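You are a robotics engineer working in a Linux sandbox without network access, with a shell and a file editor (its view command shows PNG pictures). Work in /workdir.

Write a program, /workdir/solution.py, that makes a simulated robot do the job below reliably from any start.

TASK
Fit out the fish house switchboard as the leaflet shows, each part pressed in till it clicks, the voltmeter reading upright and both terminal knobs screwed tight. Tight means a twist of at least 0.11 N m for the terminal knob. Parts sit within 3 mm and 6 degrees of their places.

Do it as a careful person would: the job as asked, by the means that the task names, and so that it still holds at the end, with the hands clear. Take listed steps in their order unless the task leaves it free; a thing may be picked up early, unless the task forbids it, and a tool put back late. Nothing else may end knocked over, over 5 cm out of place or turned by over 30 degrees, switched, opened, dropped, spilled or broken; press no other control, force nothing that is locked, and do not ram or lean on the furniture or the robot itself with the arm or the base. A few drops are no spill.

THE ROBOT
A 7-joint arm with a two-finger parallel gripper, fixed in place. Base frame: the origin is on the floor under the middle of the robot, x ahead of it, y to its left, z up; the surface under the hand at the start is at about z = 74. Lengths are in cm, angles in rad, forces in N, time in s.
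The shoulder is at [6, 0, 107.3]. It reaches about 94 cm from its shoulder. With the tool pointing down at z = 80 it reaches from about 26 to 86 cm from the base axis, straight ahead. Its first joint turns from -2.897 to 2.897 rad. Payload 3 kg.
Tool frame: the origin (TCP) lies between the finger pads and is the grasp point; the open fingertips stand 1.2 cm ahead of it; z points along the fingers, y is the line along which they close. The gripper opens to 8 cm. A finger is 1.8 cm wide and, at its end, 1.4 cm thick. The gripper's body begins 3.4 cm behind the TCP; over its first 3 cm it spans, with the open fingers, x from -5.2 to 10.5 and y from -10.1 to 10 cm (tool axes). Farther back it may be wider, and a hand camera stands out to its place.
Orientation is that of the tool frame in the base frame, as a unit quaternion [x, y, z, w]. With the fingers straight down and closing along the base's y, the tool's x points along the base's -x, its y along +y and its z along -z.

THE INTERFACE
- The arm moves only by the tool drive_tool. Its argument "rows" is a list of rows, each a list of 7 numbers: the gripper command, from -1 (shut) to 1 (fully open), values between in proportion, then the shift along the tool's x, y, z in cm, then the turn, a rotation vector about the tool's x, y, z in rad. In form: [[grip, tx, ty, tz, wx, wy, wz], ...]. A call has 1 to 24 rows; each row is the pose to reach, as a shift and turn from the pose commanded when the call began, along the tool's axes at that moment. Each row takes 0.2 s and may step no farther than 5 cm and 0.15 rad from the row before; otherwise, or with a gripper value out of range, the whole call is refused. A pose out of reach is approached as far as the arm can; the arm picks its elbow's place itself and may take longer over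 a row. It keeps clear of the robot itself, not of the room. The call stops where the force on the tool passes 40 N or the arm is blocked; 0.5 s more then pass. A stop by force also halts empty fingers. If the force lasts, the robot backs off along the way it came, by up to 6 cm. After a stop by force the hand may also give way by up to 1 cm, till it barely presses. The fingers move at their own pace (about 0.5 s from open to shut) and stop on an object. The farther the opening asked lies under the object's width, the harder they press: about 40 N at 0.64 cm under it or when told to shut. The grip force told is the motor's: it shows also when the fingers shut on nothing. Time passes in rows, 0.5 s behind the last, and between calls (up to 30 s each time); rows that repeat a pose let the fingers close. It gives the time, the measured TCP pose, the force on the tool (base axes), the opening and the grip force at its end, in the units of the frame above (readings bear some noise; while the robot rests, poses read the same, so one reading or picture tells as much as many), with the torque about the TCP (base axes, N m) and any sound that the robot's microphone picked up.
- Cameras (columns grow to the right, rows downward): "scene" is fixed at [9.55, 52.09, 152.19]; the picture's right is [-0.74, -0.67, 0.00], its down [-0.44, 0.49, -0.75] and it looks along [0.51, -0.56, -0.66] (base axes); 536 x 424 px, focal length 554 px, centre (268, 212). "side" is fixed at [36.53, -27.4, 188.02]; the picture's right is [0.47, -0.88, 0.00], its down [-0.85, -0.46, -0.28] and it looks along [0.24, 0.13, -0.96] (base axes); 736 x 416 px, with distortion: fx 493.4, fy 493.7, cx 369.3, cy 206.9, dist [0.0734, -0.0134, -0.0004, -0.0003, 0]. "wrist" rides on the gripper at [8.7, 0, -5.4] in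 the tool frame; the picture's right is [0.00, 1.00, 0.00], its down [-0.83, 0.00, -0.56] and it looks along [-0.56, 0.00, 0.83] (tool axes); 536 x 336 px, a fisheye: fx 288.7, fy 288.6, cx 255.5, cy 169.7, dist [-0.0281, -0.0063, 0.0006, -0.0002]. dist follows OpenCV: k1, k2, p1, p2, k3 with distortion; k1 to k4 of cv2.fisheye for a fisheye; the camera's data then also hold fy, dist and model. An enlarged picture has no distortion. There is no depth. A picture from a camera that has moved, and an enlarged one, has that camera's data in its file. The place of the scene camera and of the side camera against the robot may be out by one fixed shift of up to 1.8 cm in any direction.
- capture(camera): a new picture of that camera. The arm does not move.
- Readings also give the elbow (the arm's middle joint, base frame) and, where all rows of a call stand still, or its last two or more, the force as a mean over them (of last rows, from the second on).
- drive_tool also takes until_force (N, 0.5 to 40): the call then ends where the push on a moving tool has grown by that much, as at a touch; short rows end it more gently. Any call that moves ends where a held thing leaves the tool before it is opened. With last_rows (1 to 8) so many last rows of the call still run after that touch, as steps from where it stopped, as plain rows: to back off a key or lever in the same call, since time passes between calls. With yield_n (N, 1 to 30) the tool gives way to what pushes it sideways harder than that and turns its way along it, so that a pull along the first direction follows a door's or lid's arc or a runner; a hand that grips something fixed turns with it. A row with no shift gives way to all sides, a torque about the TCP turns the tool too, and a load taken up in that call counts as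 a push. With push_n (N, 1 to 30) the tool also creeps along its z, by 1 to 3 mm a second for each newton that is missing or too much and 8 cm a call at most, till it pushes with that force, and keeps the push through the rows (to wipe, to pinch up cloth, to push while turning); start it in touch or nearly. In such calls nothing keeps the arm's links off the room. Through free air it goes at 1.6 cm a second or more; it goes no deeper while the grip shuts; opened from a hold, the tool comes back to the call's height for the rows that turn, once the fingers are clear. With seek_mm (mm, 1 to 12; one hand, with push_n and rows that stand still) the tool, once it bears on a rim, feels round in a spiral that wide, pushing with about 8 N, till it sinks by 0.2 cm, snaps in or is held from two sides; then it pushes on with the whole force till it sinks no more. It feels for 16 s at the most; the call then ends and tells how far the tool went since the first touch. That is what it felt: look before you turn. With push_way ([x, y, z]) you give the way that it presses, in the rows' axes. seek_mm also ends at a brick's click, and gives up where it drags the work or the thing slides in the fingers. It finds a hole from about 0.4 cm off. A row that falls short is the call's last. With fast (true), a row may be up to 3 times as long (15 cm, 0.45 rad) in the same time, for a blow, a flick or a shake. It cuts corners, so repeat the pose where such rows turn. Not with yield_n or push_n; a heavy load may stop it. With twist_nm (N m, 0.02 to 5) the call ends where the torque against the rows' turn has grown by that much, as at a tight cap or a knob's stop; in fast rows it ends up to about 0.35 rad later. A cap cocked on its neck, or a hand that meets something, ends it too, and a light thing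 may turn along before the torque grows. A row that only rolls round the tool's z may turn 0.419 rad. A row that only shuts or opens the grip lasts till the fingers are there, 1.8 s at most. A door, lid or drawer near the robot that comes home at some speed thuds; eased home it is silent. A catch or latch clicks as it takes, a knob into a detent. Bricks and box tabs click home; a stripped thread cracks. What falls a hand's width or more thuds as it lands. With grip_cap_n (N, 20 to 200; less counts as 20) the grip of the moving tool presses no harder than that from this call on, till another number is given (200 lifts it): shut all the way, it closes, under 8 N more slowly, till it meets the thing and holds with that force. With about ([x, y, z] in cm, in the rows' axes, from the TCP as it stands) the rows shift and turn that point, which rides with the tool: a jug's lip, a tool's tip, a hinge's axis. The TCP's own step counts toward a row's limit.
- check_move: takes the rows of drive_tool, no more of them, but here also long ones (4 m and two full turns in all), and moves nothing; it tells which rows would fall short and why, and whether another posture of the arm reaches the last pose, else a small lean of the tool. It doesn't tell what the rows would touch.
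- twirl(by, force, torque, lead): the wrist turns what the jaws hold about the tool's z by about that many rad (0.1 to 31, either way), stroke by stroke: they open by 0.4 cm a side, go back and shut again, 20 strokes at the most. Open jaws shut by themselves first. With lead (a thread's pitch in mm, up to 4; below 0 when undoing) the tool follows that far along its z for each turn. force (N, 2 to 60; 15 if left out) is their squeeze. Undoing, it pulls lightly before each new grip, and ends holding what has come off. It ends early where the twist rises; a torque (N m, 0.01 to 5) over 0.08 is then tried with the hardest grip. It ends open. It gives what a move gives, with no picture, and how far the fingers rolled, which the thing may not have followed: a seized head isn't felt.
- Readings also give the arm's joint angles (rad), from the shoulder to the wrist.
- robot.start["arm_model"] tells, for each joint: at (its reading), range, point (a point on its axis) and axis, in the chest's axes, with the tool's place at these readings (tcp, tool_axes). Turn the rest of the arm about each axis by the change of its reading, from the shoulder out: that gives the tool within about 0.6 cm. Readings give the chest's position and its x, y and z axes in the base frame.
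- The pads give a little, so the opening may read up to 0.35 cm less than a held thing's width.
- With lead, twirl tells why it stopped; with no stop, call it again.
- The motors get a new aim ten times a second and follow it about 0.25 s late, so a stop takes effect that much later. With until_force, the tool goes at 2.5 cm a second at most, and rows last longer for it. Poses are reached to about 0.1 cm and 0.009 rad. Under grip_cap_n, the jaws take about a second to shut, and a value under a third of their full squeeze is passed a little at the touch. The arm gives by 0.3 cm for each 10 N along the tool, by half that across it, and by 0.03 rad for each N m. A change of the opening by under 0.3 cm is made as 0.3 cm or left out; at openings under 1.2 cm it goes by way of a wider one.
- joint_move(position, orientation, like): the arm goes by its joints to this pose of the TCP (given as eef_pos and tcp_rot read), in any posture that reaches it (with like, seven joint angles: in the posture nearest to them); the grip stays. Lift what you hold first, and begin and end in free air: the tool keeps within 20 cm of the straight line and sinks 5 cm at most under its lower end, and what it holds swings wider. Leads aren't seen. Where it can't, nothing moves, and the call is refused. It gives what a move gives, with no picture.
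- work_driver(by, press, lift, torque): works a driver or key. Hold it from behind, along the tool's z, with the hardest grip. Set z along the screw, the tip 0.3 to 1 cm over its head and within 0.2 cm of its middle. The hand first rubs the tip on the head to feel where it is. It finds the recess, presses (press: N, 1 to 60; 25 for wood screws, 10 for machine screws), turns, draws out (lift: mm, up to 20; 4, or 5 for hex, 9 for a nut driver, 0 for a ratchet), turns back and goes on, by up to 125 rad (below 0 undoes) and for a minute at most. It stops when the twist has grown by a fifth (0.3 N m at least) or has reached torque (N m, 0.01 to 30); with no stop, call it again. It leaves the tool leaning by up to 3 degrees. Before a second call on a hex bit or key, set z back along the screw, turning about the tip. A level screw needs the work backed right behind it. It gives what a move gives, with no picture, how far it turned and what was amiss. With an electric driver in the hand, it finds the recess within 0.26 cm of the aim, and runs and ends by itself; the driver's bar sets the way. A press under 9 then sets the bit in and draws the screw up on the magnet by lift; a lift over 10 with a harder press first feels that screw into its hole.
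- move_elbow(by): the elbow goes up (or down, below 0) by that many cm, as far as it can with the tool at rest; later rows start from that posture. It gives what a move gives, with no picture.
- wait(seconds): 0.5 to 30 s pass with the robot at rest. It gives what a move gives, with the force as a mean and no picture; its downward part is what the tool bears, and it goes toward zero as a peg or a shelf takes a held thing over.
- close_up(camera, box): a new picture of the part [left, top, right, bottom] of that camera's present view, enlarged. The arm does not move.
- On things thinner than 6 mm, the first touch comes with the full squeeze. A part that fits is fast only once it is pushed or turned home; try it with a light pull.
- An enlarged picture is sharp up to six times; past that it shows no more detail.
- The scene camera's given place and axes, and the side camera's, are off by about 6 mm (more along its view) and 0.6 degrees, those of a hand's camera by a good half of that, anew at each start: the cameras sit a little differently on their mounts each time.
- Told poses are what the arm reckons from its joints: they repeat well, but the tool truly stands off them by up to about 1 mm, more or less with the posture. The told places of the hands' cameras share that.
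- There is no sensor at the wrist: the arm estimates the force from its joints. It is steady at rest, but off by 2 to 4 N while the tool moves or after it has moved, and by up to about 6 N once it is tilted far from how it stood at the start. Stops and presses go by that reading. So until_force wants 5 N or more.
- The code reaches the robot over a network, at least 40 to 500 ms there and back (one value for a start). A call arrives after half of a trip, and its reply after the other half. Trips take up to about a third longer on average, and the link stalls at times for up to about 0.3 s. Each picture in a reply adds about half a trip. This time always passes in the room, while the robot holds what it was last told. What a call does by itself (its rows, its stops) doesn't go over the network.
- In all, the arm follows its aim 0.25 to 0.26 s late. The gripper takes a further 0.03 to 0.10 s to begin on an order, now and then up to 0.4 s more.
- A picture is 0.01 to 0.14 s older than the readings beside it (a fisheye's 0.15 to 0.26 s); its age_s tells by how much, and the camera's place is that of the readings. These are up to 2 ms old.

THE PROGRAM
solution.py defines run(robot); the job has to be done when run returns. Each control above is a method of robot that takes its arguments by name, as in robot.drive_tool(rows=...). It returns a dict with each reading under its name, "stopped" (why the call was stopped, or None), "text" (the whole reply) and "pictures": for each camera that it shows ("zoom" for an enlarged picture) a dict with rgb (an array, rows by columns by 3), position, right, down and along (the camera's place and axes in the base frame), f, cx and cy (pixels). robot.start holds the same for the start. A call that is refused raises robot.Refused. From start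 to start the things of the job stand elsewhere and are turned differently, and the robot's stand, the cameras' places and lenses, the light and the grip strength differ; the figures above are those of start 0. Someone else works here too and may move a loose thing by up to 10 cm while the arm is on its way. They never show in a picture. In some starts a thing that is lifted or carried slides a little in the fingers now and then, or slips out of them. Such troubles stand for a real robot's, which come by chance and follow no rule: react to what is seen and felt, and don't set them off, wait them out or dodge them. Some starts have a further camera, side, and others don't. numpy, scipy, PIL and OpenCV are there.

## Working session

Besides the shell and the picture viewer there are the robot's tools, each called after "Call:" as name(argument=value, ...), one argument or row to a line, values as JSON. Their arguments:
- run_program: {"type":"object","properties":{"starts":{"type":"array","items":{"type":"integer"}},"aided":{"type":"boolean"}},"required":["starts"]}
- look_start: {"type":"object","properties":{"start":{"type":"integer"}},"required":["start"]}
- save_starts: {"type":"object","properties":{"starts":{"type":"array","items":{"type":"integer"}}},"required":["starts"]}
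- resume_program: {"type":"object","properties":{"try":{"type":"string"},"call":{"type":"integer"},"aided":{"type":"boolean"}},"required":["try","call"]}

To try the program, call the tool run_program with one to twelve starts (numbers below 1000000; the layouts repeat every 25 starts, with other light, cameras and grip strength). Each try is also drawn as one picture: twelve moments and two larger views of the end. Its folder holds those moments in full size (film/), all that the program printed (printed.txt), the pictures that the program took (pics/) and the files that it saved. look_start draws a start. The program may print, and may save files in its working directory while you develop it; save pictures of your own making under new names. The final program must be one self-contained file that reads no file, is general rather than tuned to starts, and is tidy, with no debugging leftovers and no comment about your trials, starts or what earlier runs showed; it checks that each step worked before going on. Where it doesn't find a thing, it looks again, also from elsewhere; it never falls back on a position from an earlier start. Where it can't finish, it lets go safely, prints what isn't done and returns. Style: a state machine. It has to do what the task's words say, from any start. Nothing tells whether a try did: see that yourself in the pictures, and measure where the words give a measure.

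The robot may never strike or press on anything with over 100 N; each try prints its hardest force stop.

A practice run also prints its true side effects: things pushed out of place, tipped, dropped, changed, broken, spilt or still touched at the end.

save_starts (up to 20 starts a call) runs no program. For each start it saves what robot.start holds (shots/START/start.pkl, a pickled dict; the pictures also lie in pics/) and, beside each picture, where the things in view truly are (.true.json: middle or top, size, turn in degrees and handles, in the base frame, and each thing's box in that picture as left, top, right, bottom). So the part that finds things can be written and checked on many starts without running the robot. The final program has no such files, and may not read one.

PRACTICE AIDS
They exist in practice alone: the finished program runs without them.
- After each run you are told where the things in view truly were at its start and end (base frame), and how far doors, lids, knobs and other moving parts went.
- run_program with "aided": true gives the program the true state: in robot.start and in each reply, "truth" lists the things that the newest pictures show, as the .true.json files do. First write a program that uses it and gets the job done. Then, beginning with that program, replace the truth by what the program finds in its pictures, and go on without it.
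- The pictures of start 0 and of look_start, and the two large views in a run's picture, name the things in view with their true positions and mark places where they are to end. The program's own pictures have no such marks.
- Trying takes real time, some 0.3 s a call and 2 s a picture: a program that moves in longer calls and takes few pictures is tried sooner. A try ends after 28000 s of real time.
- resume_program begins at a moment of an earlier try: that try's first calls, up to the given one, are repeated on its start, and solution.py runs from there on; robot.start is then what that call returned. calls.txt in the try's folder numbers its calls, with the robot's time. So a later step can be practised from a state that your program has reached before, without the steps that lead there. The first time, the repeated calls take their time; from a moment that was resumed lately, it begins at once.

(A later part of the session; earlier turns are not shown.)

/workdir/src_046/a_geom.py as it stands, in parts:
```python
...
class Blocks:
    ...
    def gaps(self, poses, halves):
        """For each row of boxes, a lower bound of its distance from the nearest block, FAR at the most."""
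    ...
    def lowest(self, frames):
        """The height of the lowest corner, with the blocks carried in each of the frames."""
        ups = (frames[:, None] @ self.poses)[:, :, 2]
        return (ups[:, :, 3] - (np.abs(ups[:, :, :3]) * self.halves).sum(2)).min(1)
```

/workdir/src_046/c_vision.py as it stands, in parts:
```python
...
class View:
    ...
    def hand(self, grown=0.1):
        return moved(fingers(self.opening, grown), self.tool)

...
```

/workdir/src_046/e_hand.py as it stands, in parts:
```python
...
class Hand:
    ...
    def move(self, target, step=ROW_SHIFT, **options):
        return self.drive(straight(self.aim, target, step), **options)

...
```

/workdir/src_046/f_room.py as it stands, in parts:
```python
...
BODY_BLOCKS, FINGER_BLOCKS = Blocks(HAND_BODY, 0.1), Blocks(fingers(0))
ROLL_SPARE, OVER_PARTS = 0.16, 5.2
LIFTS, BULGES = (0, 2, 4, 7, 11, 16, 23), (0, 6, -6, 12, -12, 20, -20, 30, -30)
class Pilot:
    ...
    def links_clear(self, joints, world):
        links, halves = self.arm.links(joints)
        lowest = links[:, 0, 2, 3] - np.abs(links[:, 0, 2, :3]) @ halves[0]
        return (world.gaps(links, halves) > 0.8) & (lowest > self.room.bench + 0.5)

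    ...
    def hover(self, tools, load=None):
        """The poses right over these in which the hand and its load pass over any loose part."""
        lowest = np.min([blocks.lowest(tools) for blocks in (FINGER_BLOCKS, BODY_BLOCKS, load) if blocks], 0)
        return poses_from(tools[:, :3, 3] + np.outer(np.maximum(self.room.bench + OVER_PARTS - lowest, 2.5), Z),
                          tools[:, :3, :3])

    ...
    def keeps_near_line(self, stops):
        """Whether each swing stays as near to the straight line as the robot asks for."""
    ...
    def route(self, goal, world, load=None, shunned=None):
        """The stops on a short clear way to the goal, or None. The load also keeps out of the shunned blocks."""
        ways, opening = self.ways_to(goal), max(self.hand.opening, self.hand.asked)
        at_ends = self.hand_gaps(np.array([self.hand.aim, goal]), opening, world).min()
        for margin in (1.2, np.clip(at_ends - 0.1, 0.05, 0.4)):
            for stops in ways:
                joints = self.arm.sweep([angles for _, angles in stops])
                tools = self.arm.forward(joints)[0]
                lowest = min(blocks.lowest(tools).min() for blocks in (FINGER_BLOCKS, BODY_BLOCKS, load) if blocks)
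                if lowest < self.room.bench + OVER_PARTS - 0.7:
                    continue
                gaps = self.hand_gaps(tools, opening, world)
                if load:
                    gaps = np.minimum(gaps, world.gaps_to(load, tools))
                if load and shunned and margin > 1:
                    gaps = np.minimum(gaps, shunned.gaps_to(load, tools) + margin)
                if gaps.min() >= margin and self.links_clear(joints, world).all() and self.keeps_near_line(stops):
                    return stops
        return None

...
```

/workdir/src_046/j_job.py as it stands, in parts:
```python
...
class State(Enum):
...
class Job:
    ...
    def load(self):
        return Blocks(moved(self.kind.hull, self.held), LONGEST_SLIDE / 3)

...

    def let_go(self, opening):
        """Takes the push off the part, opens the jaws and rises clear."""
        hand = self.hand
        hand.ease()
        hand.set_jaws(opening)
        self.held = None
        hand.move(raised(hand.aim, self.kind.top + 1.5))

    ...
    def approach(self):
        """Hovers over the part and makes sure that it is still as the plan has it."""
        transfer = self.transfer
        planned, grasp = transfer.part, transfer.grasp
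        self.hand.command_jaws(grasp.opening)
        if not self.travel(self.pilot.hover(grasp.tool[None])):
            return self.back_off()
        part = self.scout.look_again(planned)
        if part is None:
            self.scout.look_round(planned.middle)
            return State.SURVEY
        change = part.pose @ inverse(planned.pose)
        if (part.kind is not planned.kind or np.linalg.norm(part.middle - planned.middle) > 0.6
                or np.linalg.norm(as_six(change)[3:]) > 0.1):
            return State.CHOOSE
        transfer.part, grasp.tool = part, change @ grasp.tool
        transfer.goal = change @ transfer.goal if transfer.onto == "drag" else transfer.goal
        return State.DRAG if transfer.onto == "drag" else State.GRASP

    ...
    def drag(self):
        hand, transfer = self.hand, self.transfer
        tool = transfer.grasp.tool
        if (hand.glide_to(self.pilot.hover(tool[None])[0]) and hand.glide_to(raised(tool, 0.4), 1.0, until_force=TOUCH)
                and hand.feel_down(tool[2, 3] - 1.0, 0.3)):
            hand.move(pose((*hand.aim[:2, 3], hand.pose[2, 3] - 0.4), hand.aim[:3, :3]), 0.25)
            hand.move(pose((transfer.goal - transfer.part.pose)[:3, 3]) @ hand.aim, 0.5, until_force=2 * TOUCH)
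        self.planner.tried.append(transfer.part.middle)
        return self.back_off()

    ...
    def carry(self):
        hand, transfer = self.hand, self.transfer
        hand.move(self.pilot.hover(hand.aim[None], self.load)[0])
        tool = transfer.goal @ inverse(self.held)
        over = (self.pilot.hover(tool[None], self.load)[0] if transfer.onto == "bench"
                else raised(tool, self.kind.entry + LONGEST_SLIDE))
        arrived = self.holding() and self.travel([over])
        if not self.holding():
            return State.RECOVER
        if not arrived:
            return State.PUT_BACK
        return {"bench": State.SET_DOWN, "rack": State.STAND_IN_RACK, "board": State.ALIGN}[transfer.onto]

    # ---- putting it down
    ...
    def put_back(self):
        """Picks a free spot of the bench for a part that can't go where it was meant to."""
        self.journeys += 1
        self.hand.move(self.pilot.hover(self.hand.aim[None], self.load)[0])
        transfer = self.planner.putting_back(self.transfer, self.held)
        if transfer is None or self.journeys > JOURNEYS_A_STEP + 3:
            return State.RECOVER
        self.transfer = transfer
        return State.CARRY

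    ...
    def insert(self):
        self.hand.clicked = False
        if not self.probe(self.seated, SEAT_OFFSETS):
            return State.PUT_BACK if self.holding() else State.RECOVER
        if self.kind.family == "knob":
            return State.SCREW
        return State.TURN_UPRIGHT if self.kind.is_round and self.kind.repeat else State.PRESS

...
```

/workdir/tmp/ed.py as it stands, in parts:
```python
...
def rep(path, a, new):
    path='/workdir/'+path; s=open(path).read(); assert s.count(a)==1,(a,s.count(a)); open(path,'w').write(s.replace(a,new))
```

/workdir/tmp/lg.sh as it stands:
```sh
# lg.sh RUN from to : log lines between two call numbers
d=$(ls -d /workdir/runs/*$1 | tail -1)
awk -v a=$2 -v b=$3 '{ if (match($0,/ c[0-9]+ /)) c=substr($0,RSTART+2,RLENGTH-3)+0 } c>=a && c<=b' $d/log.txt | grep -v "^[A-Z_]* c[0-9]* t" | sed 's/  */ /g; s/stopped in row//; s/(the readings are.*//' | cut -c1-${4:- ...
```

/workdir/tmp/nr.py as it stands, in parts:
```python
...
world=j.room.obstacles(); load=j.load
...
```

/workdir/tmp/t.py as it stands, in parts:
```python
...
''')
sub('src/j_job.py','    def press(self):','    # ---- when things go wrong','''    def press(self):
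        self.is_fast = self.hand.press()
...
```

View /workdir/runs/048_start140/film.png

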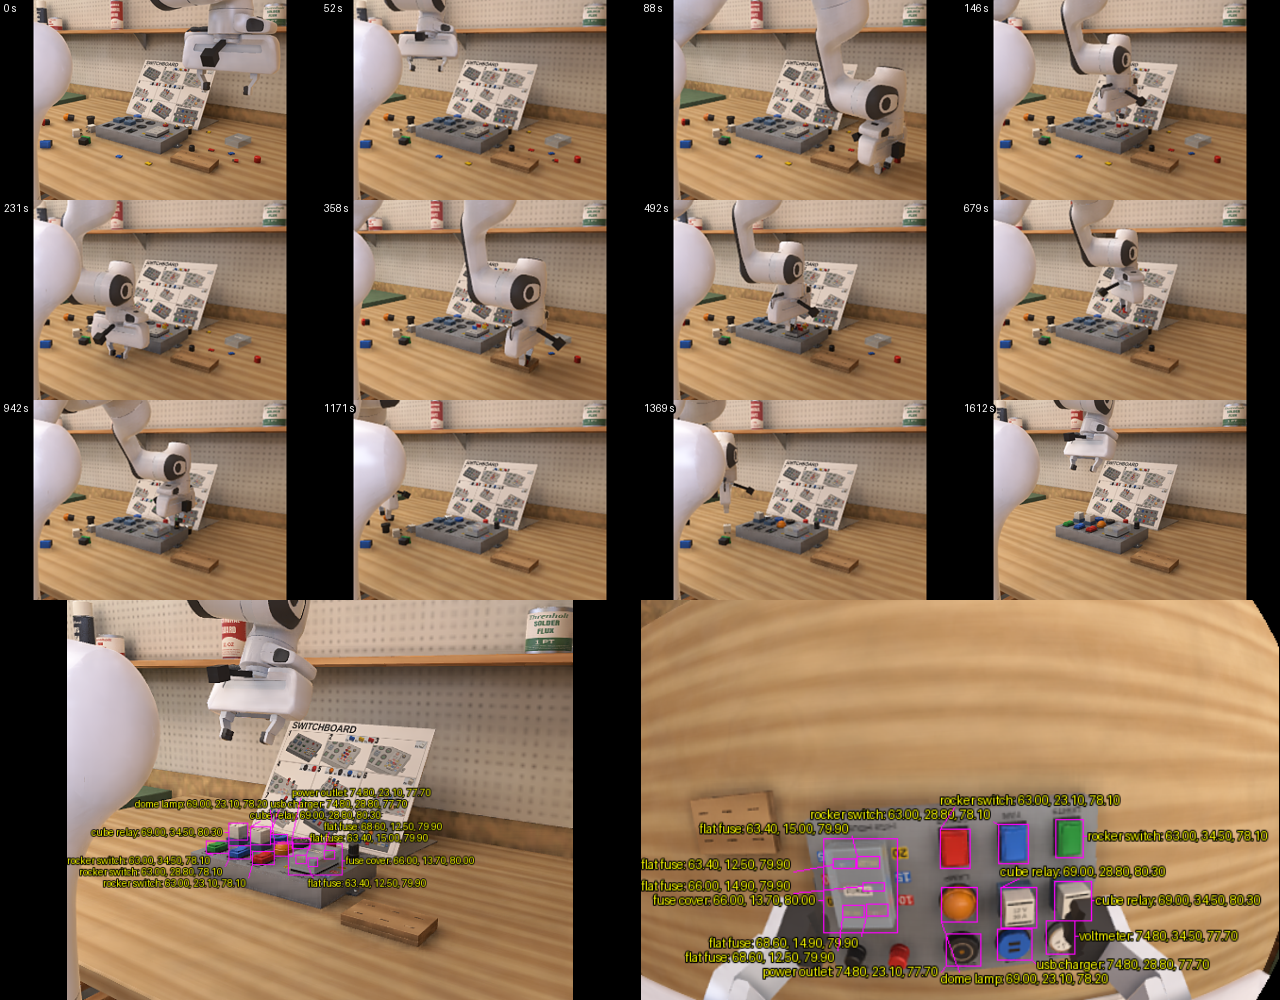

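```bash
cd /workdir && sh tmp/lg.sh 048_start140 462 516 | cut -c1-150; grep -n "links_clear" src/*.py; grep -n "NO ROUTE" -B6 -A6 runs/042_start115/log.txt | cut -c1-150
```

```text
 c462 t602 rows 1 at [65.88 13.72 84.81] err [-0.01 0.01 -0.01] 0.2 F [-2. 0.1 0.3] w 6.5 
 press -> CHECK
 >> 7 red knob [ 72.04 -19.36 74.84] sl0 y0 -> board [75.11 16.24 78.93] tilt 0 width 2.0
 c463 t604 rows 1 at [65.92 13.74 84.83] err [0.03 0.03 0.01] 0.2 F [-1.8 0. 0.8] w 3.3 
 c464 t606 swing at [ 72.02 -19.43 80.38] err [-0.02 -0.07 0.03] q [-0.3 0.8 -0. 1.6 0. 0.7 0.2] dq 0.01 w 3.3 
 c466 look v65 [ 72.04 -19.36 74.84] 2.830883165420617
 look_again red knob [ 72.04 -19.36 74.84] sl0 y0 -> red knob [ 72.03 -19.45 74.84] sl0 y-1 0.99
 c467 t608 rows 1 at [ 72.05 -19.48 80.41] err [ 0.02 -0.03 0.06] 0.3 F [-1.3 1.2 2.5] w 3.3 
 c468 t610 rows 5u at [ 72.05 -19.44 75.67] err [0.02 0.01 0.02] 0.3 F [-0.9 0.5 2.1] w 3.3 
 c469 t612 rows 1 at [ 72.07 -19.45 75.66] err [0.04 0. 0.01] 0.1 F [-1.5 0. 2. ] w 1.87 
 c470 t613 rows 2 at [ 72.03 -19.43 81.55] err [-0. 0.02 0.02] 0.2 F [-1.2 -0.1 0.6] w 1.87 
 c471 t614 rows 1 at [ 71.98 -19.44 83.49] err [-0.05 0.01 -0.04] 0.2 F [-1. -0.8 0.8] w 1.87 
 c472 t615 swing at [75.13 16.39 83.55] err [-0.01 0.14 0. ] q [ 0.2 0.8 0. 1.5 0. 0.8 -0. ] dq 0.01 w 1.87 
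 c474 look v66 [75.11 16.24 81.33] 3.330883165420617
 in hand [-0.11 -0.04 -0. ] [ 0.02 0.66 -0.43] 0.87
 board fit [ 0.01 -0.07 -0.02] -0.01 0.88 len 20 [68.91 22.96 78.13]
 c475 t619 rows 7 at [75.04 16.18 81.51] err [0.01 0. 0.48] 0.3 F [-4.8 -0.3 9.3] w 1.87 M [-0.23 -0.14 0.14] 
 c476 t621 rows 7 at [75.25 16.29 81.57] err [ 0.11 -0. 0.54] 0.4 F [-3. -1.5 8.7] w 1.85 M [-0.29 -0.15 -0.02] 
 c477 t623 rows 7 at [75.02 16.19 81.61] err [0.11 0.12 0.58] 0.4 F [-3.7 0.9 11.4] w 1.87 M [-0.02 -0.22 0.07] 
 c478 t625 rows 7 at [74.98 16.23 81.58] err [ 0.07 -0.06 0.55] 0.4 F [-3.5 -1.7 11.4] w 1.87 M [-0.41 -0.21 0.06] 
 c479 t627 rows 7 at [75.13 16.18 81.59] err [-0.01 0.11 0.56] 0.1 F [-9.9 2.5 11. ] w 1.85 M [-0.39 -0.52 -0.02] 
 c480 t629 rows 7 at [75.08 16.16 81.77] err [ 0.05 -0.18 0.74] 0.3 F [-2.5 0.7 1.9] w 1.87 STOP  5: the force on the tool passed its limit at 40 N 
 c481 t631 rows 7 at [75.06 16.14 81.76] err [0.03 0.12 0.73] 0.4 F [-6.7 1.8 13.6] w 1.87 M [-0.24 -0.21 0.08] 
 c482 t633 rows 7 at [75.02 16.16 81.73] err [ 0.15 -0.02 0.7 ] 0.5 F [-3.1 -0.4 12.7] w 1.87 M [-0.17 -0.28 0.09] 
 c483 t635 rows 7 at [75.09 16.16 81.75] err [-0.1 -0.02 0.72] 0.2 F [-11.8 -1.3 16. ] w 1.87 M [-0.19 -0.15 0.15] 
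 c484 t637 rows 7 at [75.12 16.2 81.74] err [-0.13 -0.2 0.71] 0.4 F [-14.7 -6. 16.8] w 1.87 M [-0.25 -0.15 0.15] 
 c485 t639 rows 7 at [75.04 16.11 81.8 ] err [0.24 0.16 0.77] 0.3 F [-2.8 2.8 14.1] w 1.87 M [-0.04 -0.18 0.09] 
 c486 t641 rows 7 at [75. 16.18 81.77] err [ 0.2 -0.22 0.74] 0.4 F [-1.4 -4. 13.7] w 1.87 M [-0.15 -0.21 0.07] 
 c487 t643 rows 7 at [75.11 16.16 81.75] err [-0.14 0.21 0.72] 0.2 F [-14.2 1.2 16.5] w 1.87 M [-0.06 -0.07 -0.04] 
 c488 t645 rows 7 at [75.09 16.22 81.73] err [ 0.06 -0.28 0.7 ] 0.5 F [-7.7 -7.7 15.1] w 1.87 M [-0.25 -0.1 -0.05] 
 c489 t647 rows 7 at [75.06 16.14 81.76] err [0.03 0.28 0.73] 0.3 F [-5.1 4.1 12.2] w 1.87 M [-0.21 -0.18 -0.05] 
 c490 t649 rows 7 at [74.93 16.17 81.81] err [ 0.22 -0.01 0.78] 0.4 F [-1.4 -0.1 12.4] w 1.85 M [-0.28 -0.23 0.03] 
 c491 t651 rows 7 at [75.1 16.2 81.77] err [-0.25 0.02 0.74] 0.3 F [-15.9 -1.5 15.6] w 1.87 M [-0.37 -0.13 0.05] 
 probe -> False [ 0.07 -0.03 1.14]
 c492 t652 rows 1 at [75.36 16.18 83.44] err [ 0.01 0. -0.09] 0.2 F [-0.8 -0.3 -0.2] w 1.87 
 c493 t653 rows 1 at [75.37 16.21 86.02] err [ 0.02 0.03 -0.01] 0.1 F [-0.7 0.9 1. ] w 1.85 
 c494 t655 swing at [61.62 8.25 85.82] err [ 0.02 -0.05 0.03] q [ 0.2 0.4 -0. 2.2 0. 0.6 0. ] dq 0.02 w 1.85 
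 c495 t657 swing at [55.89 23.03 85.59] err [ 0.07 -0.03 0.04] q [ 0.4 0.3 0. 2.2 -0. 0.6 0.4] dq 0.02 w 1.85 
 c496 t659 rows 1 at [55.82 23.05 81.52] err [-0. -0.01 -0.03] 0.3 F [-0.2 2.6 0.8] w 1.85 
 c497 t662 rows 6u at [55.85 23.02 76.32] err [ 0.03 -0.04 0.35] 0.3 F [-1.4 1.4 1.7] w 1.85 STOP  6: the force on the tool changed by as much as was 
 c498 t663 rows 1 at [55.84 23.02 76.32] err [-0.01 0. 0. ] 0.0 F [-1.3 1.5 1. ] w 3.33 
 c499 t664 rows 1 at [55.85 23.04 79.63] err [0. 0.02 0.02] 0.1 F [-1.4 0.6 0.3] w 3.33 
 >> 7 red knob [55.9 23.02 74.85] sl1 y30 -> board [75.11 16.24 78.93] tilt 1 width 2.0
 c500 t665 rows 1 at [55.78 23.04 81.62] err [-0.07 0.02 0.01] 0.0 F [-1.6 0.8 0.8] w 3.33 
 c501 t666 swing at [55.93 23.13 81.63] err [0.02 0.11 0.02] q [ 0.4 0.4 0. 2.2 -0. 0.5 0.4] dq 0.02 w 3.33 
 c502 t667 rows 1 at [55.89 23.03 80.41] err [-0.02 0.01 0.05] 0.3 F [-2.6 0.3 2.4] w 3.33 
 c504 look v67 [55.9 23.02 74.85] 2.830883165420617
 look_again red knob [55.9 23.02 74.85] sl1 y30 -> red knob [55.87 23.02 74.85] sl1 y29 0.92
 c505 t669 rows 1 at [55.88 23.02 80.41] err [0.01 0. 0.05] 0.2 F [-2.4 0.5 2. ] w 3.33 
 c506 t672 rows 5u at [55.89 23.02 75.7 ] err [0.02 0. 0.04] 0.2 F [-2.3 0.2 2.1] w 3.33 
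 c507 t673 rows 1 at [55.89 23.02 75.7 ] err [0.02 0. 0.04] 0.2 F [-2.4 0.1 2. ] w 1.87 
 c508 t674 rows 2 at [55.82 23.01 81.58] err [-0.05 -0.01 -0.01] 0.2 F [-2.1 0. 1.1] w 1.87 
 c509 t675 rows 1 at [55.79 23.03 85.59] err [-0.08 0.01 -0. ] 0.2 F [-0.5 0.5 0.9] w 1.87 
 c510 t677 swing at [61.5 8.34 85.61] err [-0.01 0.03 0.02] q [ 0.2 0.4 -0. 2.2 0. 0.6 0.4] dq 0.01 w 1.85 
 c511 t679 swing at [75.08 16.42 85.57] err [-0.05 0.19 -0.02] q [ 0.2 0.7 -0. 1.5 0. 0.9 0.7] dq 0.01 w 1.85 
 c512 t680 rows 1 at [75.11 16.23 83.58] err [-0.02 -0. 0. ] 0.3 F [-1.2 1.6 0.3] w 1.85 
 c514 look v68 [75.11 16.24 81.33] 3.330883165420617
 in hand [-0.09 -0.04 0.32] [ 0.04 0.27 -0.32] 1.00
 board fit [-0.03 -0.04 -0.02] 0.00 0.86 len 22 [68.87 22.99 78.13]
 c515 t684 rows 7 at [75.06 16.27 81.56] err [ 0.02 -0. 0.17] 0.3 F [-3.1 0.1 3.7] w 1.85 
 probe -> True [ 0.02 -0. 0.57]
 c516 t685 rows 1 at [75.06 16.27 81.56] err [ 0.02 -0. 0.15] 0.2 F [-3.1 0.2 3.8] w 1.85 
src/f_room.py:122:    def links_clear(self, joints, world):
src/f_room.py:132:        return reached & self.links_clear(joints, world)
src/f_room.py:185:                if gaps.min() >= margin and self.links_clear(joints, world).all() and self.keeps_near_line(stops):
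431-   c299 t440 rows 1 at [ 56.06 -21.09  75.42] err [-0.01 -0.01  0.  ] 0.4 F [ 0.   0.8 -0.6] w 1.76  
432-   c300 t441 rows 1 at [ 56.07 -21.09  75.41] err [ 0.   -0.01 -0.01] 0.4 F [ 0.1  0.8 -0.6] w 3.25  
433-   c301 t442 rows 1 at [ 56.01 -21.03  78.11] err [-0.06  0.05 -0.04] 0.4 F [ 0.3  0.4 -0.6] w 3.25  
434-CHOOSE c301 t442 cpu37
435-  >> 4 yellow fuse [ 56.05 -21.04  74.21] sl89 y-48 -> rack [58.18 -8.24 75.75] tilt 50 width 1.88
436-APPROACH c301 t442 cpu37
437:    NO ROUTE to [ 56.71 -21.78  80.63]
438-   c302 t443 rows 1 at [ 56.08 -21.09  80.61] err [ 0.01 -0.01 -0.04] 0.4 F [-1.2 -0.1 -1.4] w 3.25  
439-SURVEY c302 t443 cpu37
440-   c303 t445 rows 1 at [ 56.07 -21.05  80.67] err [0.   0.03 0.02] 0.3 F [-1.1 -0.1 -0.9] w 8.0  
441-   c304 t447 swing at [ 60.5  -17.63  95.6 ] err [-0.06 -0.01  0.01] q [-0.2  0.4 -0.   1.9 -0.3  1.2 -0.7] dq 0.01 w 8.0  
442-   c306 look v52
443-   c307 look v53 [ 56.2  -21.23  74.97] 3
```

View /workdir/runs/048_start141/film.png

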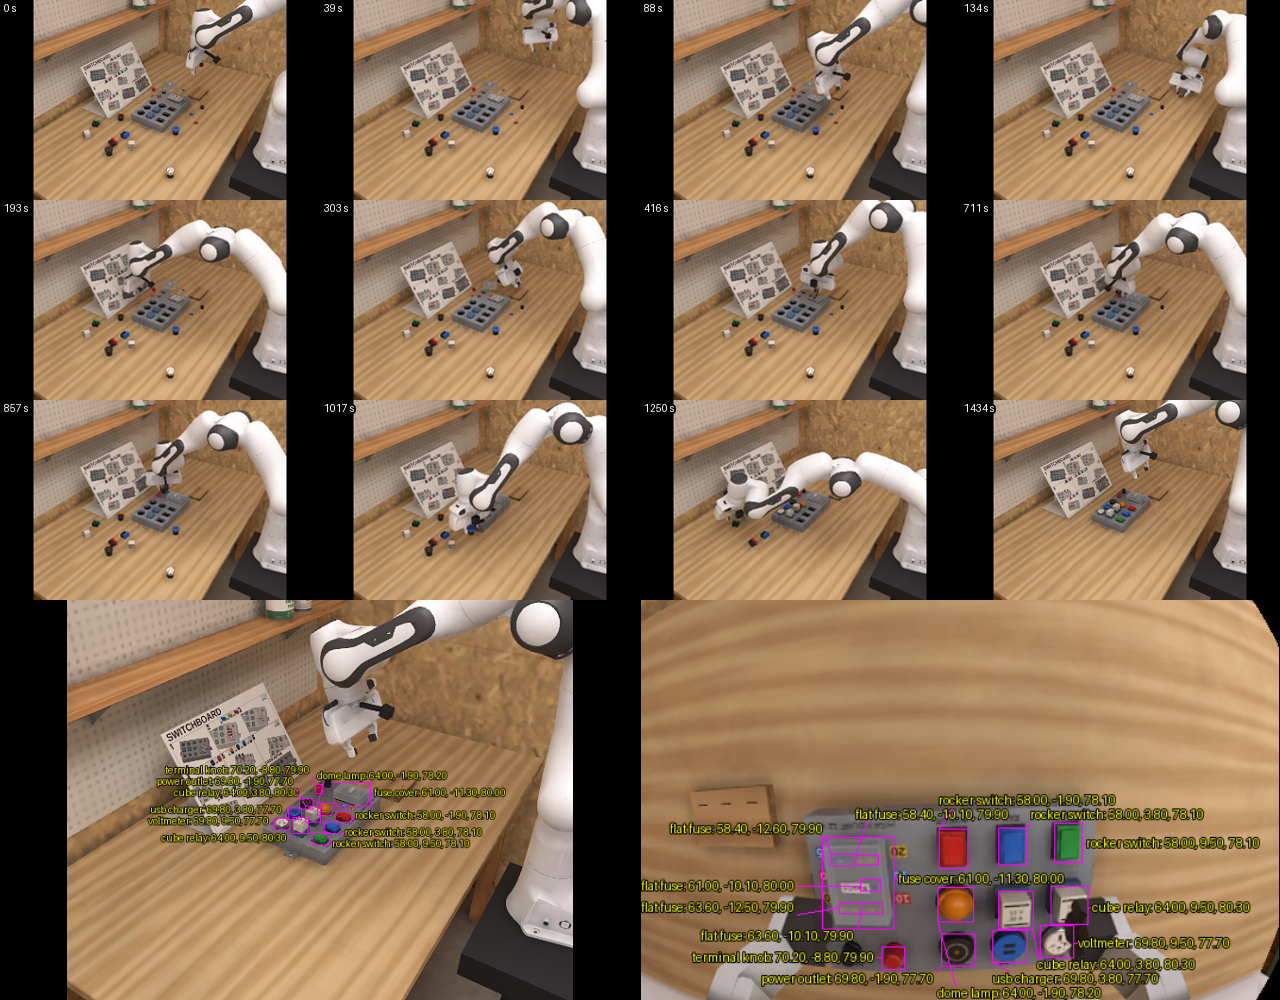

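```bash
cd /workdir && python - <<'E'
import sys; sys.path.insert(0,'tmp')
from ed import sub, rep
rep('src/f_room.py','''    def links_clear(self, joints, world):''','''    def links_clear(self, joints, world, margin=LINK_MARGIN):''')
rep('src/f_room.py','''        return (world.gaps(links, halves) > 0.8) & (lowest > self.room.bench + 0.5)''','''        return (world.gaps(links, halves) > margin) & (lowest > self.room.bench + 0.5)''')
rep('src/f_room.py','''ROLL_SPARE, OVER_PARTS = 0.16, 5.2''','''ROLL_SPARE, OVER_PARTS, LINK_MARGIN = 0.16, 5.2, 0.8''')
rep('src/f_room.py','''        for margin in (1.2, np.clip(at_ends - 0.1, 0.05, 0.4)):''','''        for margin, link_margin in ((1.2, LINK_MARGIN), (np.clip(at_ends - 0.1, 0.05, 0.4), LINK_MARGIN / 3)):''')
rep('src/f_room.py','''                if gaps.min() >= margin and self.links_clear(joints, world).all() and self.keeps_near_line(stops):
''','''                is_clear = gaps.min() >= margin and self.links_clear(joints, world, link_margin).all()
                if is_clear and self.keeps_near_line(stops):
''')
rep('src/j_job.py','''    def let_go(self, opening):''','''    def lift(self):
        """Raises what the hand holds over the loose parts, unless it is well over them already."""
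        if self.load.lowest(self.hand.aim[None])[0] < self.room.bench + 2 * OVER_PARTS:
            self.hand.move(self.pilot.hover(self.hand.aim[None], self.load)[0])

    def let_go(self, opening):''')
rep('src/j_job.py','''        hand, transfer = self.hand, self.transfer
        hand.move(self.pilot.hover(hand.aim[None], self.load)[0])
        tool = transfer.goal''','''        transfer = self.transfer
        self.lift()
        tool = transfer.goal''')
rep('src/j_job.py','''        if not arrived:
            return State.PUT_BACK
''','''        if not arrived:
            self.planner.tried.append(transfer.goal[:3, 3])
            return State.PUT_BACK
''')
rep('src/j_job.py','''        self.hand.move(self.pilot.hover(self.hand.aim[None], self.load)[0])
        transfer = self.planner.putting_back''','''        self.lift()
        transfer = self.planner.putting_back''')
E
diff -r src_046 src; OMP_NUM_THREADS=1 python tmp/nr.py | sed -n 19p; awk 'length>120' src/*.py; python tmp/unused.py; sed -n 60,203p src/b_models.py
```

```text
diff -r src_046/f_room.py src/f_room.py
106c106
< ROLL_SPARE, OVER_PARTS = 0.16, 5.2
---
> ROLL_SPARE, OVER_PARTS, LINK_MARGIN = 0.16, 5.2, 0.8
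122c122
<     def links_clear(self, joints, world):
---
>     def links_clear(self, joints, world, margin=LINK_MARGIN):
125c125
<         return (world.gaps(links, halves) > 0.8) & (lowest > self.room.bench + 0.5)
---
>         return (world.gaps(links, halves) > margin) & (lowest > self.room.bench + 0.5)
173c173
<         for margin in (1.2, np.clip(at_ends - 0.1, 0.05, 0.4)):
---
>         for margin, link_margin in ((1.2, LINK_MARGIN), (np.clip(at_ends - 0.1, 0.05, 0.4), LINK_MARGIN / 3)):
185c185,186
<                 if gaps.min() >= margin and self.links_clear(joints, world).all() and self.keeps_near_line(stops):
---
>                 is_clear = gaps.min() >= margin and self.links_clear(joints, world, link_margin).all()
>                 if is_clear and self.keeps_near_line(stops):
diff -r src_046/j_job.py src/j_job.py
86a87,91
>     def lift(self):
>         """Raises what the hand holds over the loose parts, unless it is well over them already."""
>         if self.load.lowest(self.hand.aim[None])[0] < self.room.bench + 2 * OVER_PARTS:
>             self.hand.move(self.pilot.hover(self.hand.aim[None], self.load)[0])
> 
226,227c231,232
<         hand, transfer = self.hand, self.transfer
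<         hand.move(self.pilot.hover(hand.aim[None], self.load)[0])
---
>         transfer = self.transfer
>         self.lift()
234a240
>             self.planner.tried.append(transfer.goal[:3, 3])
262c268
<         self.hand.move(self.pilot.hover(self.hand.aim[None], self.load)[0])
---
>         self.lift()
True
def __post_init__
    axis: np.ndarray
    height: float
    width: float
    firm: bool = True


@dataclass(eq=False)
class Kind:
    """A sort of part. Its frame lies in the face that it is seated on, z pointing out of the board.

    It looks the same after a turn of `repeat` degrees. Over its seat, it begins to go in at the height
    `entry` and then sinks freely down to the height `catch`.
    """
    name: str
    family: str
    colour: str
    solids: list
    grips: list
    lying: list
    repeat: int
    entry: float
    catch: float
    points: np.ndarray = field(init=False)
    rests: list = field(init=False)

    def __post_init__(self):
        self.points = np.vstack([solid.points for solid in self.solids if not solid.is_print])
        self.middle = (self.points.min(0) + self.points.max(0)) / 2
        self.radius = np.linalg.norm(self.points - self.middle, axis=1).max()
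        self.depth = -self.points[:, 2].min()
        self.top = self.points[:, 2].max()
        self.hull = [box(self.middle[:2], np.ptp(self.points, axis=0)[:2], -self.depth, self.top, "any")]
        self.is_round = self.family in ("round", "knob")
        self.rests = [self.settled(attitude) for attitude in [np.eye(4)] + self.lying]

    def settled(self, attitude):
        """The pose in which the part, turned like that, rests on z = 0 with its middle over the origin."""
        shift = -apply(attitude, self.middle)
        shift[2] = -apply(attitude, self.points)[:, 2].min()
        return pose(shift) @ attitude


def blade(at, width, length, thickness):
    half, tip = width / 2, 0.12
    outline = [(-half, 0), (-half, tip - length), (tip - half, -length),
               (half - tip, -length), (half, tip - length), (half, 0)]
    return prism(outline, -thickness / 2, thickness / 2, "metal").moved(pose((*at, 0)) @ turn(X, 90))


def all_round(height, width):
    return [Grip(turn(Z, angle)[:3, 0], height, width) for angle in range(0, 180, 15)]


UPSIDE_DOWN = turn(X, 180)


def fuse(colour):
    solids = [box((0, 0), (1.85, 0.46), 0, 1.02, colour, 0.04), box((0, 0), (1.9, 0.5), 1.02, 1.23, colour, 0.04)]
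    solids += [blade((side * 0.465, 0), 0.52, 0.65, 0.065) for side in (-1, 1)]
    return Kind(colour + " fuse", "fuse", colour, solids, [Grip(X, 1.0, 1.88, False), Grip(Y, 0.55, 0.48)],
                [turn(X, 89), turn(Y, 90), UPSIDE_DOWN], 180, 0.65, 0.38)


def relay():
    solids = [box((0, 0), (2.8, 2.8), 0, 2.5, "ivory", 0.12)]
    solids += [blade((0.8 * a, 0.8 * b), 0.63, 1.1, 0.08) for a, b in FOUR]
    solids += [patch((0, side * 1.05), (2.5, 0.2), 2.5, "ink") for side in (-1, 1)]
    grips = [Grip(axis, height, 2.8, firm) for axis in (X, Y) for height, firm in ((1.3, True), (2.1, False))]
    return Kind("relay", "relay", "pale", solids, grips, [turn(Y, 90), turn(X, 90), UPSIDE_DOWN], 180, 1.1, 0.5)


def rocker(colour):
    solids = [box((0, 0), (2.0, 3.02), -1.98, 0, "dark", 0.17), box((0, 0), (2.44, 3.47), 0, 0.9, colour, 0.1)]
    for side in (-1, 1):
        wedge = [(0, 0.9), (side * 1.34, 0.9), (side * 1.34, 1.29), (0, 1.05)]
        solids.append(prism(wedge, -0.96, 0.96, colour).moved(turn(Z, 90) @ turn(X, 90)))
    return Kind(colour + " rocker", "rocker", colour, solids, [Grip(X, 0.5, 2.44), Grip(Y, 0.5, 3.47)],
                [turn(Y, 82.8), turn(X, 82.8), UPSIDE_DOWN], 180, 2.0, 0.7)


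def round_part(name, colour, head_paint, face, repeat):
    solids = [lathe((0, 0), [(1.23, -2.6), (1.41, -2.42), (1.41, 0)], "dark"),
              lathe((0, 0), [(1.8, 0), (1.8, 0.88), (1.68, 1.0)], head_paint)] + face
    lying = [turn(Y, 81.1)] + ([UPSIDE_DOWN] if name != "lamp" else [])
    return Kind(name, "round", colour, solids, all_round(0.5, 3.6), lying, repeat, 2.6, 0.15)


def dial():
    pivot = pose((0, -0.19, 0))
    marks = [patch((0, 0), 3.0, 1.0, "white"),
             prism([(-0.11, -1.18), (0.11, -1.18), (0.21, -0.37), (-0.21, -0.37)], 1.004, 1.008, "ink")]
    marks += [patch((0, 1.22), (0.08, 0.27), 1.004, "ink").moved(pivot @ turn(Z, a)) for a in (-61, -30, 0, 30, 61)]
    return marks + [patch((0, 0.58), (0.09, 1.16), 1.008, "red print").moved(pivot @ turn(Z, 69))]


def knob(colour):
    solids = [lathe((0, 0), [(0.985, 0), (0.985, 1.58), (0.81, 1.79)], colour)]
    name = "red knob" if colour == "red" else "black knob"
    return Kind(name, "knob", colour, solids, all_round(0.85, 2.0), [turn(Y, 90), UPSIDE_DOWN], 0, 0.9, 0.58)


FUSES = {colour: fuse(colour) for colour in ("red", "yellow", "blue")}
ROCKERS = {colour: rocker(colour) for colour in ("green", "blue", "red")}
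KNOBS = {colour: knob(colour) for colour in STUDS}
RELAY = relay()
COVER = Kind("fuse cover", "cover", "pale",
             [box((0, 0), (5.66, 8.45), 0, 2.4, "clear", 0.05), patch((0, 0), (2.8, 1.0), 2.4, "white")],
             [Grip(X, 1.35, 5.66)], [turn(Y, 90), turn(X, 90), UPSIDE_DOWN], 180, 0.8, 0.15)
VOLTMETER = round_part("voltmeter", "pale", "chrome", dial(), 360)
CHARGER = round_part("USB charger", "blue", "blue",
                     [patch((0, side * 0.45), (1.27, 0.48), 1.0, "ink") for side in (-1, 1)], 180)
OUTLET = round_part("power outlet", "dark", "dark",
                    [patch((0, 0), 2.39, 1.0, "metal"), patch((0, 0), 2.08, 1.004, "dark"),
                     patch((0, 0), 0.5, 1.008, "brass")], 0)
LAMP = round_part("lamp", "orange", "orange",
                  [lathe((0, 0), [(1.5 * np.cos(a), 1.0 + 1.12 * np.sin(a)) for a in np.radians([0, 20, 40, 60, 78])],
                         "orange", 24)], 0)

# The leaflet's steps in their order: each part with its place on the board.
STEPS = ([(FUSES[colour], pose((*at, SOCKET_HEIGHT))) for at, colour in zip(FUSE_SLOTS, FUSE_COLOURS)]
         + [(COVER, pose((*FUSE_BLOCK, 0.6)))]
         + [(KNOBS[colour], pose((*at, STUD_FOOT))) for colour, at in STUDS.items()]
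         + [(kind, pose((*at, RIM_HEIGHT))) for kind, at in zip((VOLTMETER, CHARGER, OUTLET, LAMP), ROUND_HOLES)]
         + [(RELAY, pose((x, RELAY_ROW, SOCKET_HEIGHT))) for x in COLUMNS[:2]]
         + [(kind, pose((*at, RIM_HEIGHT))) for kind, at in zip(ROCKERS.values(), ROCKER_HOLES)])

# The hand, in the tool's frame.
FULL_OPENING, TIP, PAD_HALF, LONGEST_SLIDE = 8.0, 1.2, 0.9, 2.0
CAMERA_MOUNT = pose((8.66, 0, -5.32)) @ turn(Y, -34.16) @ turn(Z, 90)
HAND_BODY = [box((0, 0), (4.0, 20.2), -6.5, -3.4, "any"), box((0, 0), (6.2, 20.4), -12.0, -6.5, "any"),
             box((-4.0, 0), (2.5, 3.6), -9.8, -4.6, "any"), box((0, 0), (9.0, 9.0), -26.0, -12.0, "any"),
             box((0, 0), (2.7, 2.7), -2.6, -0.15, "any").moved(CAMERA_MOUNT),
             box((0, 0), (8.0, 1.8), -0.8, 0.8, "any").moved(pose((5.8, 0, -9.0)) @ turn(Y, -30))]


def fingers(opening, grown=0.0):
    solids = []
    for side in (-1, 1):
        for inner, outer, half, back, front in ((0, 1.45, PAD_HALF, -0.9, TIP), (0.7, 2.7, 1.05, -3.4, -0.9)):
            solids.append(box((0, side * (opening + inner + outer) / 2), np.add((2 * half, outer - inner), 2 * grown),
                              back - grown, front + grown, "any"))
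    return solids
```

```bash
cd /workdir; cat src/a_geom.py; sed -n 1,58p src/b_models.py
```

```text
"""Fits out the fish house switchboard in the leaflet's order.

Lengths are in cm and poses are 4 x 4 matrices. Everything is found with the wrist
camera, by laying known shapes over its pictures.
"""
import copy
import itertools
from collections import Counter
from dataclasses import dataclass, field
from enum import Enum, auto
from functools import cached_property

import cv2
import numpy as np
from scipy import ndimage
from scipy.spatial.transform import Rotation

X, Y, Z = np.eye(3)


# ---------------------------------------------------------------- poses

def pose(place=(0, 0, 0), axes=None):
    out = np.eye(4)
    out[:3, 3] = place
    if axes is not None:
        out[:3, :3] = axes
    return out


def poses_from(places, axes):
    out = np.tile(np.eye(4), (len(places), 1, 1))
    out[:, :3, 3], out[:, :3, :3] = places, axes
    return out


def turn(axis, degrees):
    return pose(axes=Rotation.from_rotvec(np.asarray(axis, float) * np.radians(degrees)).as_matrix())


def nudge(six):
    """The pose given by a shift and a rotation vector."""
    return pose(six[:3], Rotation.from_rotvec(six[3:]).as_matrix())


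def as_six(transform):
    return np.r_[transform[:3, 3], Rotation.from_matrix(transform[:3, :3]).as_rotvec()]


def inverse(transform):
    back = transform[:3, :3].T
    return pose(-back @ transform[:3, 3], back)


def apply(transform, points):
    return np.asarray(points, float) @ transform[:3, :3].T + transform[:3, 3]


def raised(transform, by):
    return pose(by * Z) @ transform


def unit(vectors):
    return vectors / np.maximum(np.linalg.norm(vectors, axis=-1, keepdims=True), 1e-12)


def heading(vector):
    return np.degrees(np.arctan2(vector[1], vector[0]))


def wrapped(degrees):
    return (degrees + 180) % 360 - 180


def angle_between(a, b):
    return np.degrees(np.arccos(np.clip(unit(a) @ unit(b), -1, 1)))


# ---------------------------------------------------------------- solids

class Solid:
    """A convex body of one paint: a stack of rings with equally many corners."""

    def __init__(self, rings, paint, fillet=0.0):
        rings = np.asarray(rings, float)
        self.paint, self.fillet, self.axes = paint, fillet, np.eye(3)
        levels, corners = rings.shape[:2]
        self.points = rings.reshape(-1, 3)
        self.middle = self.points.mean(0)
        self.radius = np.linalg.norm(self.points - self.middle, axis=1).max()
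        onward = np.roll(rings, -1, axis=1)
        sides = np.cross(onward[:-1] - rings[:-1], rings[1:] - rings[:-1]).reshape(-1, 3)
        cap = np.cross(rings[0], onward[0]).sum(0)
        normals = unit(np.vstack([sides, cap, cap]))
        anchors = np.vstack([rings[:-1].reshape(-1, 3), rings[0, 0], rings[-1, 0]])
        self.normals = normals * np.sign(((anchors - self.middle) * normals).sum(1))[:, None]
        self.offsets = (anchors * self.normals).sum(1)

        index = np.arange(levels * corners).reshape(levels, corners)
        walls = index[:-1]
        below = np.vstack([np.full(corners, len(sides)), walls])
        above = np.vstack([walls, np.full(corners, len(sides) + 1)])
        around = np.stack([index, np.roll(index, -1, 1), below, above], -1)
        upward = np.stack([walls, index[1:], np.roll(walls, 1, 1), walls], -1)
        self.is_print = np.linalg.norm(rings[-1].mean(0) - rings[0].mean(0)) < 0.02
        self.edges = around[-1] if self.is_print else np.vstack([around.reshape(-1, 4), upward.reshape(-1, 4)])

    def moved(self, transform):
        out = copy.copy(self)
        out.axes = transform[:3, :3] @ self.axes
        out.points, out.middle = apply(transform, self.points), apply(transform, self.middle)
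        out.normals = self.normals @ transform[:3, :3].T
        out.offsets = self.offsets + out.normals @ transform[:3, 3]
        return out

    def hit(self, origin, rays):
        """How far each ray runs before it enters the body (infinite for a miss)."""
        out = np.full(len(rays), np.inf)
        gap = self.middle - origin
        near = gap @ gap - (rays @ gap) ** 2 < self.radius ** 2
        slope = rays[near] @ self.normals.T
        reach = (self.offsets - self.normals @ origin) / np.where(np.abs(slope) < 1e-9, 1e-9, slope)
        enter = np.where(slope <= -1e-9, reach, -np.inf).max(1)
        leave = np.where(slope > -1e-9, reach, np.inf).min(1)
        out[near] = np.where((enter < leave) & (enter > 0), enter, np.inf)
        return out


def prism(outline, low, high, paint, fillet=0.0):
    outline = np.asarray(outline, float)
    return Solid([np.c_[outline, np.full(len(outline), z)] for z in (low, high)], paint, fillet)


def box(at, size, low, high, paint, fillet=0.0):
    return prism(np.add(at, np.multiply([(-1, -1), (1, -1), (1, 1), (-1, 1)], size) / 2), low, high, paint, fillet)


def lathe(at, profile, paint, corners=32):
    """A round body from its (radius, height) pairs."""
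    angles = np.arange(corners) * 2 * np.pi / corners
    circle = np.c_[np.cos(angles), np.sin(angles)]
    return Solid([np.c_[np.add(at, r * circle), np.full(corners, z)] for r, z in profile], paint)


def patch(at, size, height, paint):
    """A flat print: a rectangle, or a disc where the size is one number."""
    if np.ndim(size) == 0:
        return lathe(at, [(size / 2, height), (size / 2, height + 0.004)], paint)
    return box(at, size, height, height + 0.004, paint)


def moved(solids, transform):
    return [solid.moved(transform) for solid in solids]


def cast(solids, origin, rays):
    """For each ray, the index of the first solid that it meets (or -1) and the distance."""
    depths = np.array([solid.hit(origin, rays) for solid in solids])
    depth = depths.min(0)
    return np.where(np.isfinite(depth), depths.argmin(0), -1), depth


FAR = 3.0


class Blocks:
    """The boxes round some solids, for telling how near other boxes come to them."""

    def __init__(self, solids, grown=0.0):
        solids = [solid for solid in solids if not solid.is_print]
        low, high = (np.array([end(solid.points @ solid.axes, 0) for solid in solids]) for end in (np.min, np.max))
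        self.axes, self.middles = np.array([solid.axes for solid in solids]), (low + high) / 2
        self.halves = (high - low) / 2 + grown
        self.poses = poses_from((self.axes @ self.middles[:, :, None])[:, :, 0], self.axes)

    def gaps(self, poses, halves):
        """For each row of boxes, a lower bound of its distance from the nearest block, FAR at the most."""
        count, each = poses.shape[:2]
        poses, halves = poses.reshape(-1, 4, 4), np.broadcast_to(halves, (count, each, 3)).reshape(-1, 3)
        offsets = (poses[:, :3, 3] @ np.hstack(self.axes)).reshape(-1, len(self.middles), 3) - self.middles
        near = (np.abs(offsets) - self.halves).max(2) < np.linalg.norm(halves, axis=1)[:, None] + FAR
        theirs, mine = np.nonzero(near)
        own = poses[theirs, :3, :3].transpose(0, 2, 1) @ self.axes[mine]
        ways = unit(np.concatenate([np.broadcast_to(np.eye(3), own.shape), own]
                                   + [np.cross(axis, own) + 1e-6 * axis for axis in np.eye(3)], 1))
        apart = (np.abs(ways @ offsets[theirs, mine, :, None]) - np.abs(ways) @ self.halves[mine, :, None]
                 - np.abs(ways @ own.transpose(0, 2, 1)) @ halves[theirs, :, None])
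        gaps = np.full(count, FAR)
        np.minimum.at(gaps, theirs // each, apart.max((1, 2)))
        return gaps

    def gaps_to(self, others, frames):
        """The same for other blocks, carried in each of the frames."""
        return self.gaps(frames[:, None] @ others.poses, others.halves)

    def lowest(self, frames):
        """The height of the lowest corner, with the blocks carried in each of the frames."""
        ups = (frames[:, None] @ self.poses)[:, :, 2]
        return (ups[:, :, 3] - (np.abs(ups[:, :, :3]) * self.halves).sum(2)).min(1)


# ---------------------------------------------------------------- the things

# The board's frame lies in the middle of its top, x to the right and y up as its print reads.
BOARD_SIZE, BOARD_HEIGHT = (30.0, 19.0), 4.2
COLUMNS, ROUND_ROW, RELAY_ROW, ROCKER_ROW = (-11.5, -5.8, -0.1), 5.8, 0.0, -6.0
FUSE_BLOCK = (9.3, -3.0)
FUSE_SLOTS = [(FUSE_BLOCK[0] + dx, FUSE_BLOCK[1] + dy) for dy in (2.6, 0, -2.6) for dx in (-1.25, 1.25)]
FUSE_COLOURS = ("red", "yellow", "blue", "red", "yellow", "blue")
STUDS = {"red": (6.8, 6.2), "dark": (11.8, 6.2)}
RIM_HEIGHT, SOCKET_HEIGHT, STUD_FOOT, STUD_TOP = 0.2, 1.4, 0.8, 1.7
ROUND_HOLES = [(x, ROUND_ROW) for x in COLUMNS] + [(COLUMNS[2], RELAY_ROW)]
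ROCKER_HOLES = [(x, ROCKER_ROW) for x in COLUMNS]
FOUR = [(a, b) for a in (-1, 1) for b in (-1, 1)]


def board_solids():
    solids = [box((0, 0), BOARD_SIZE, -BOARD_HEIGHT, 0, "grey")]
    solids += [box((side * 16.1, 0), (2.2, 3.0), -BOARD_HEIGHT, 0.7 - BOARD_HEIGHT, "any") for side in (-1, 1)]
    solids += [lathe(at, [(2.0, 0), (2.0, RIM_HEIGHT)], "dark") for at in ROUND_HOLES]
    solids += [box(at, (2.9, 3.9), 0, RIM_HEIGHT, "dark") for at in ROCKER_HOLES]
    for x in COLUMNS[:2]:
        solids.append(box((x, RELAY_ROW), (3.4, 3.4), 0, SOCKET_HEIGHT, "slate"))
        solids += [patch((x + 0.8 * a, RELAY_ROW + 0.8 * b), (0.97, 0.38), SOCKET_HEIGHT, "recess") for a, b in FOUR]
    solids += [box(FUSE_BLOCK, (5.0, 7.8), 0, 0.38, "dark"), box(FUSE_BLOCK, (5.0, 7.8), 0.38, SOCKET_HEIGHT, "white")]
    for (x, y), colour in zip(FUSE_SLOTS, FUSE_COLOURS):
        solids.append(patch((x, y), (1.7, 0.33), SOCKET_HEIGHT, "recess"))
        solids.append(patch((x + np.sign(x - FUSE_BLOCK[0]) * 2.75, y), (1.6, 1.2), 0, colour + " print"))
    for colour, at in STUDS.items():
        solids.append(lathe(at, [(1.09, 0), (1.09, STUD_FOOT - 0.1), (0.99, STUD_FOOT)], colour))
        solids.append(patch(at, 1.2, STUD_FOOT, "brass"))
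        solids.append(lathe(at, [(0.3, STUD_FOOT), (0.3, STUD_TOP)], "any", 12))
    return solids


BOARD = board_solids()

# The rack's frame lies in the middle of its top.
RACK_SIZE, RACK_HEIGHT = (12.8, 7.2), 1.8
RACK_SLOTS = [(x, y) for y in (-1.8, 1.8) for x in (-4.2, 0, 4.2)]
RACK = ([box((0, 0), RACK_SIZE, -RACK_HEIGHT, 0, "timber")]
        + [patch(at, (1.64, 0.17), 0, "slit") for at in RACK_SLOTS])

# The leaflet's frame lies in the middle of its foot, on the bench, y pointing away from its reader.
LEAFLET_SIZE, LEAFLET_LEAN = (42.0, 30.0), 28.0
LEAFLET = [box((0, LEAFLET_SIZE[1] / 2), LEAFLET_SIZE, -0.3, 0, "paper").moved(turn(X, 90 - LEAFLET_LEAN))]
LEAFLET_FOOT = ([box((0, 6), (LEAFLET_SIZE[0], 12), -0.3, 0, "paper").moved(turn(X, 90 - LEAFLET_LEAN))]
                + [box((0, -1.5), (LEAFLET_SIZE[0] + 6, 3), -0.1, 0, "bench")]
                + [box((side * 22.5, 3), (3, 6), -0.1, 0, "bench") for side in (-1, 1)])
EASEL = [box((0, (y + 15) / 2), (LEAFLET_SIZE[0], 15 - y), 0, 1.88 * y, "any") for y in (3, 6, 9, 12)]

# The board is screwed to the middle of its bench. The walls and the shelf keep to these bounds round it.
BENCH_HALF = (68.0, 40.0)
WALLS = [box((0, 60), (400, 40), -80, 100, "any"), box((88, 0), (40, 400), -80, 100, "any"),
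         box((0, 51), (400, 40), 31, 100, "any")]


@dataclass(frozen=True, eq=False)
class Grip:
```

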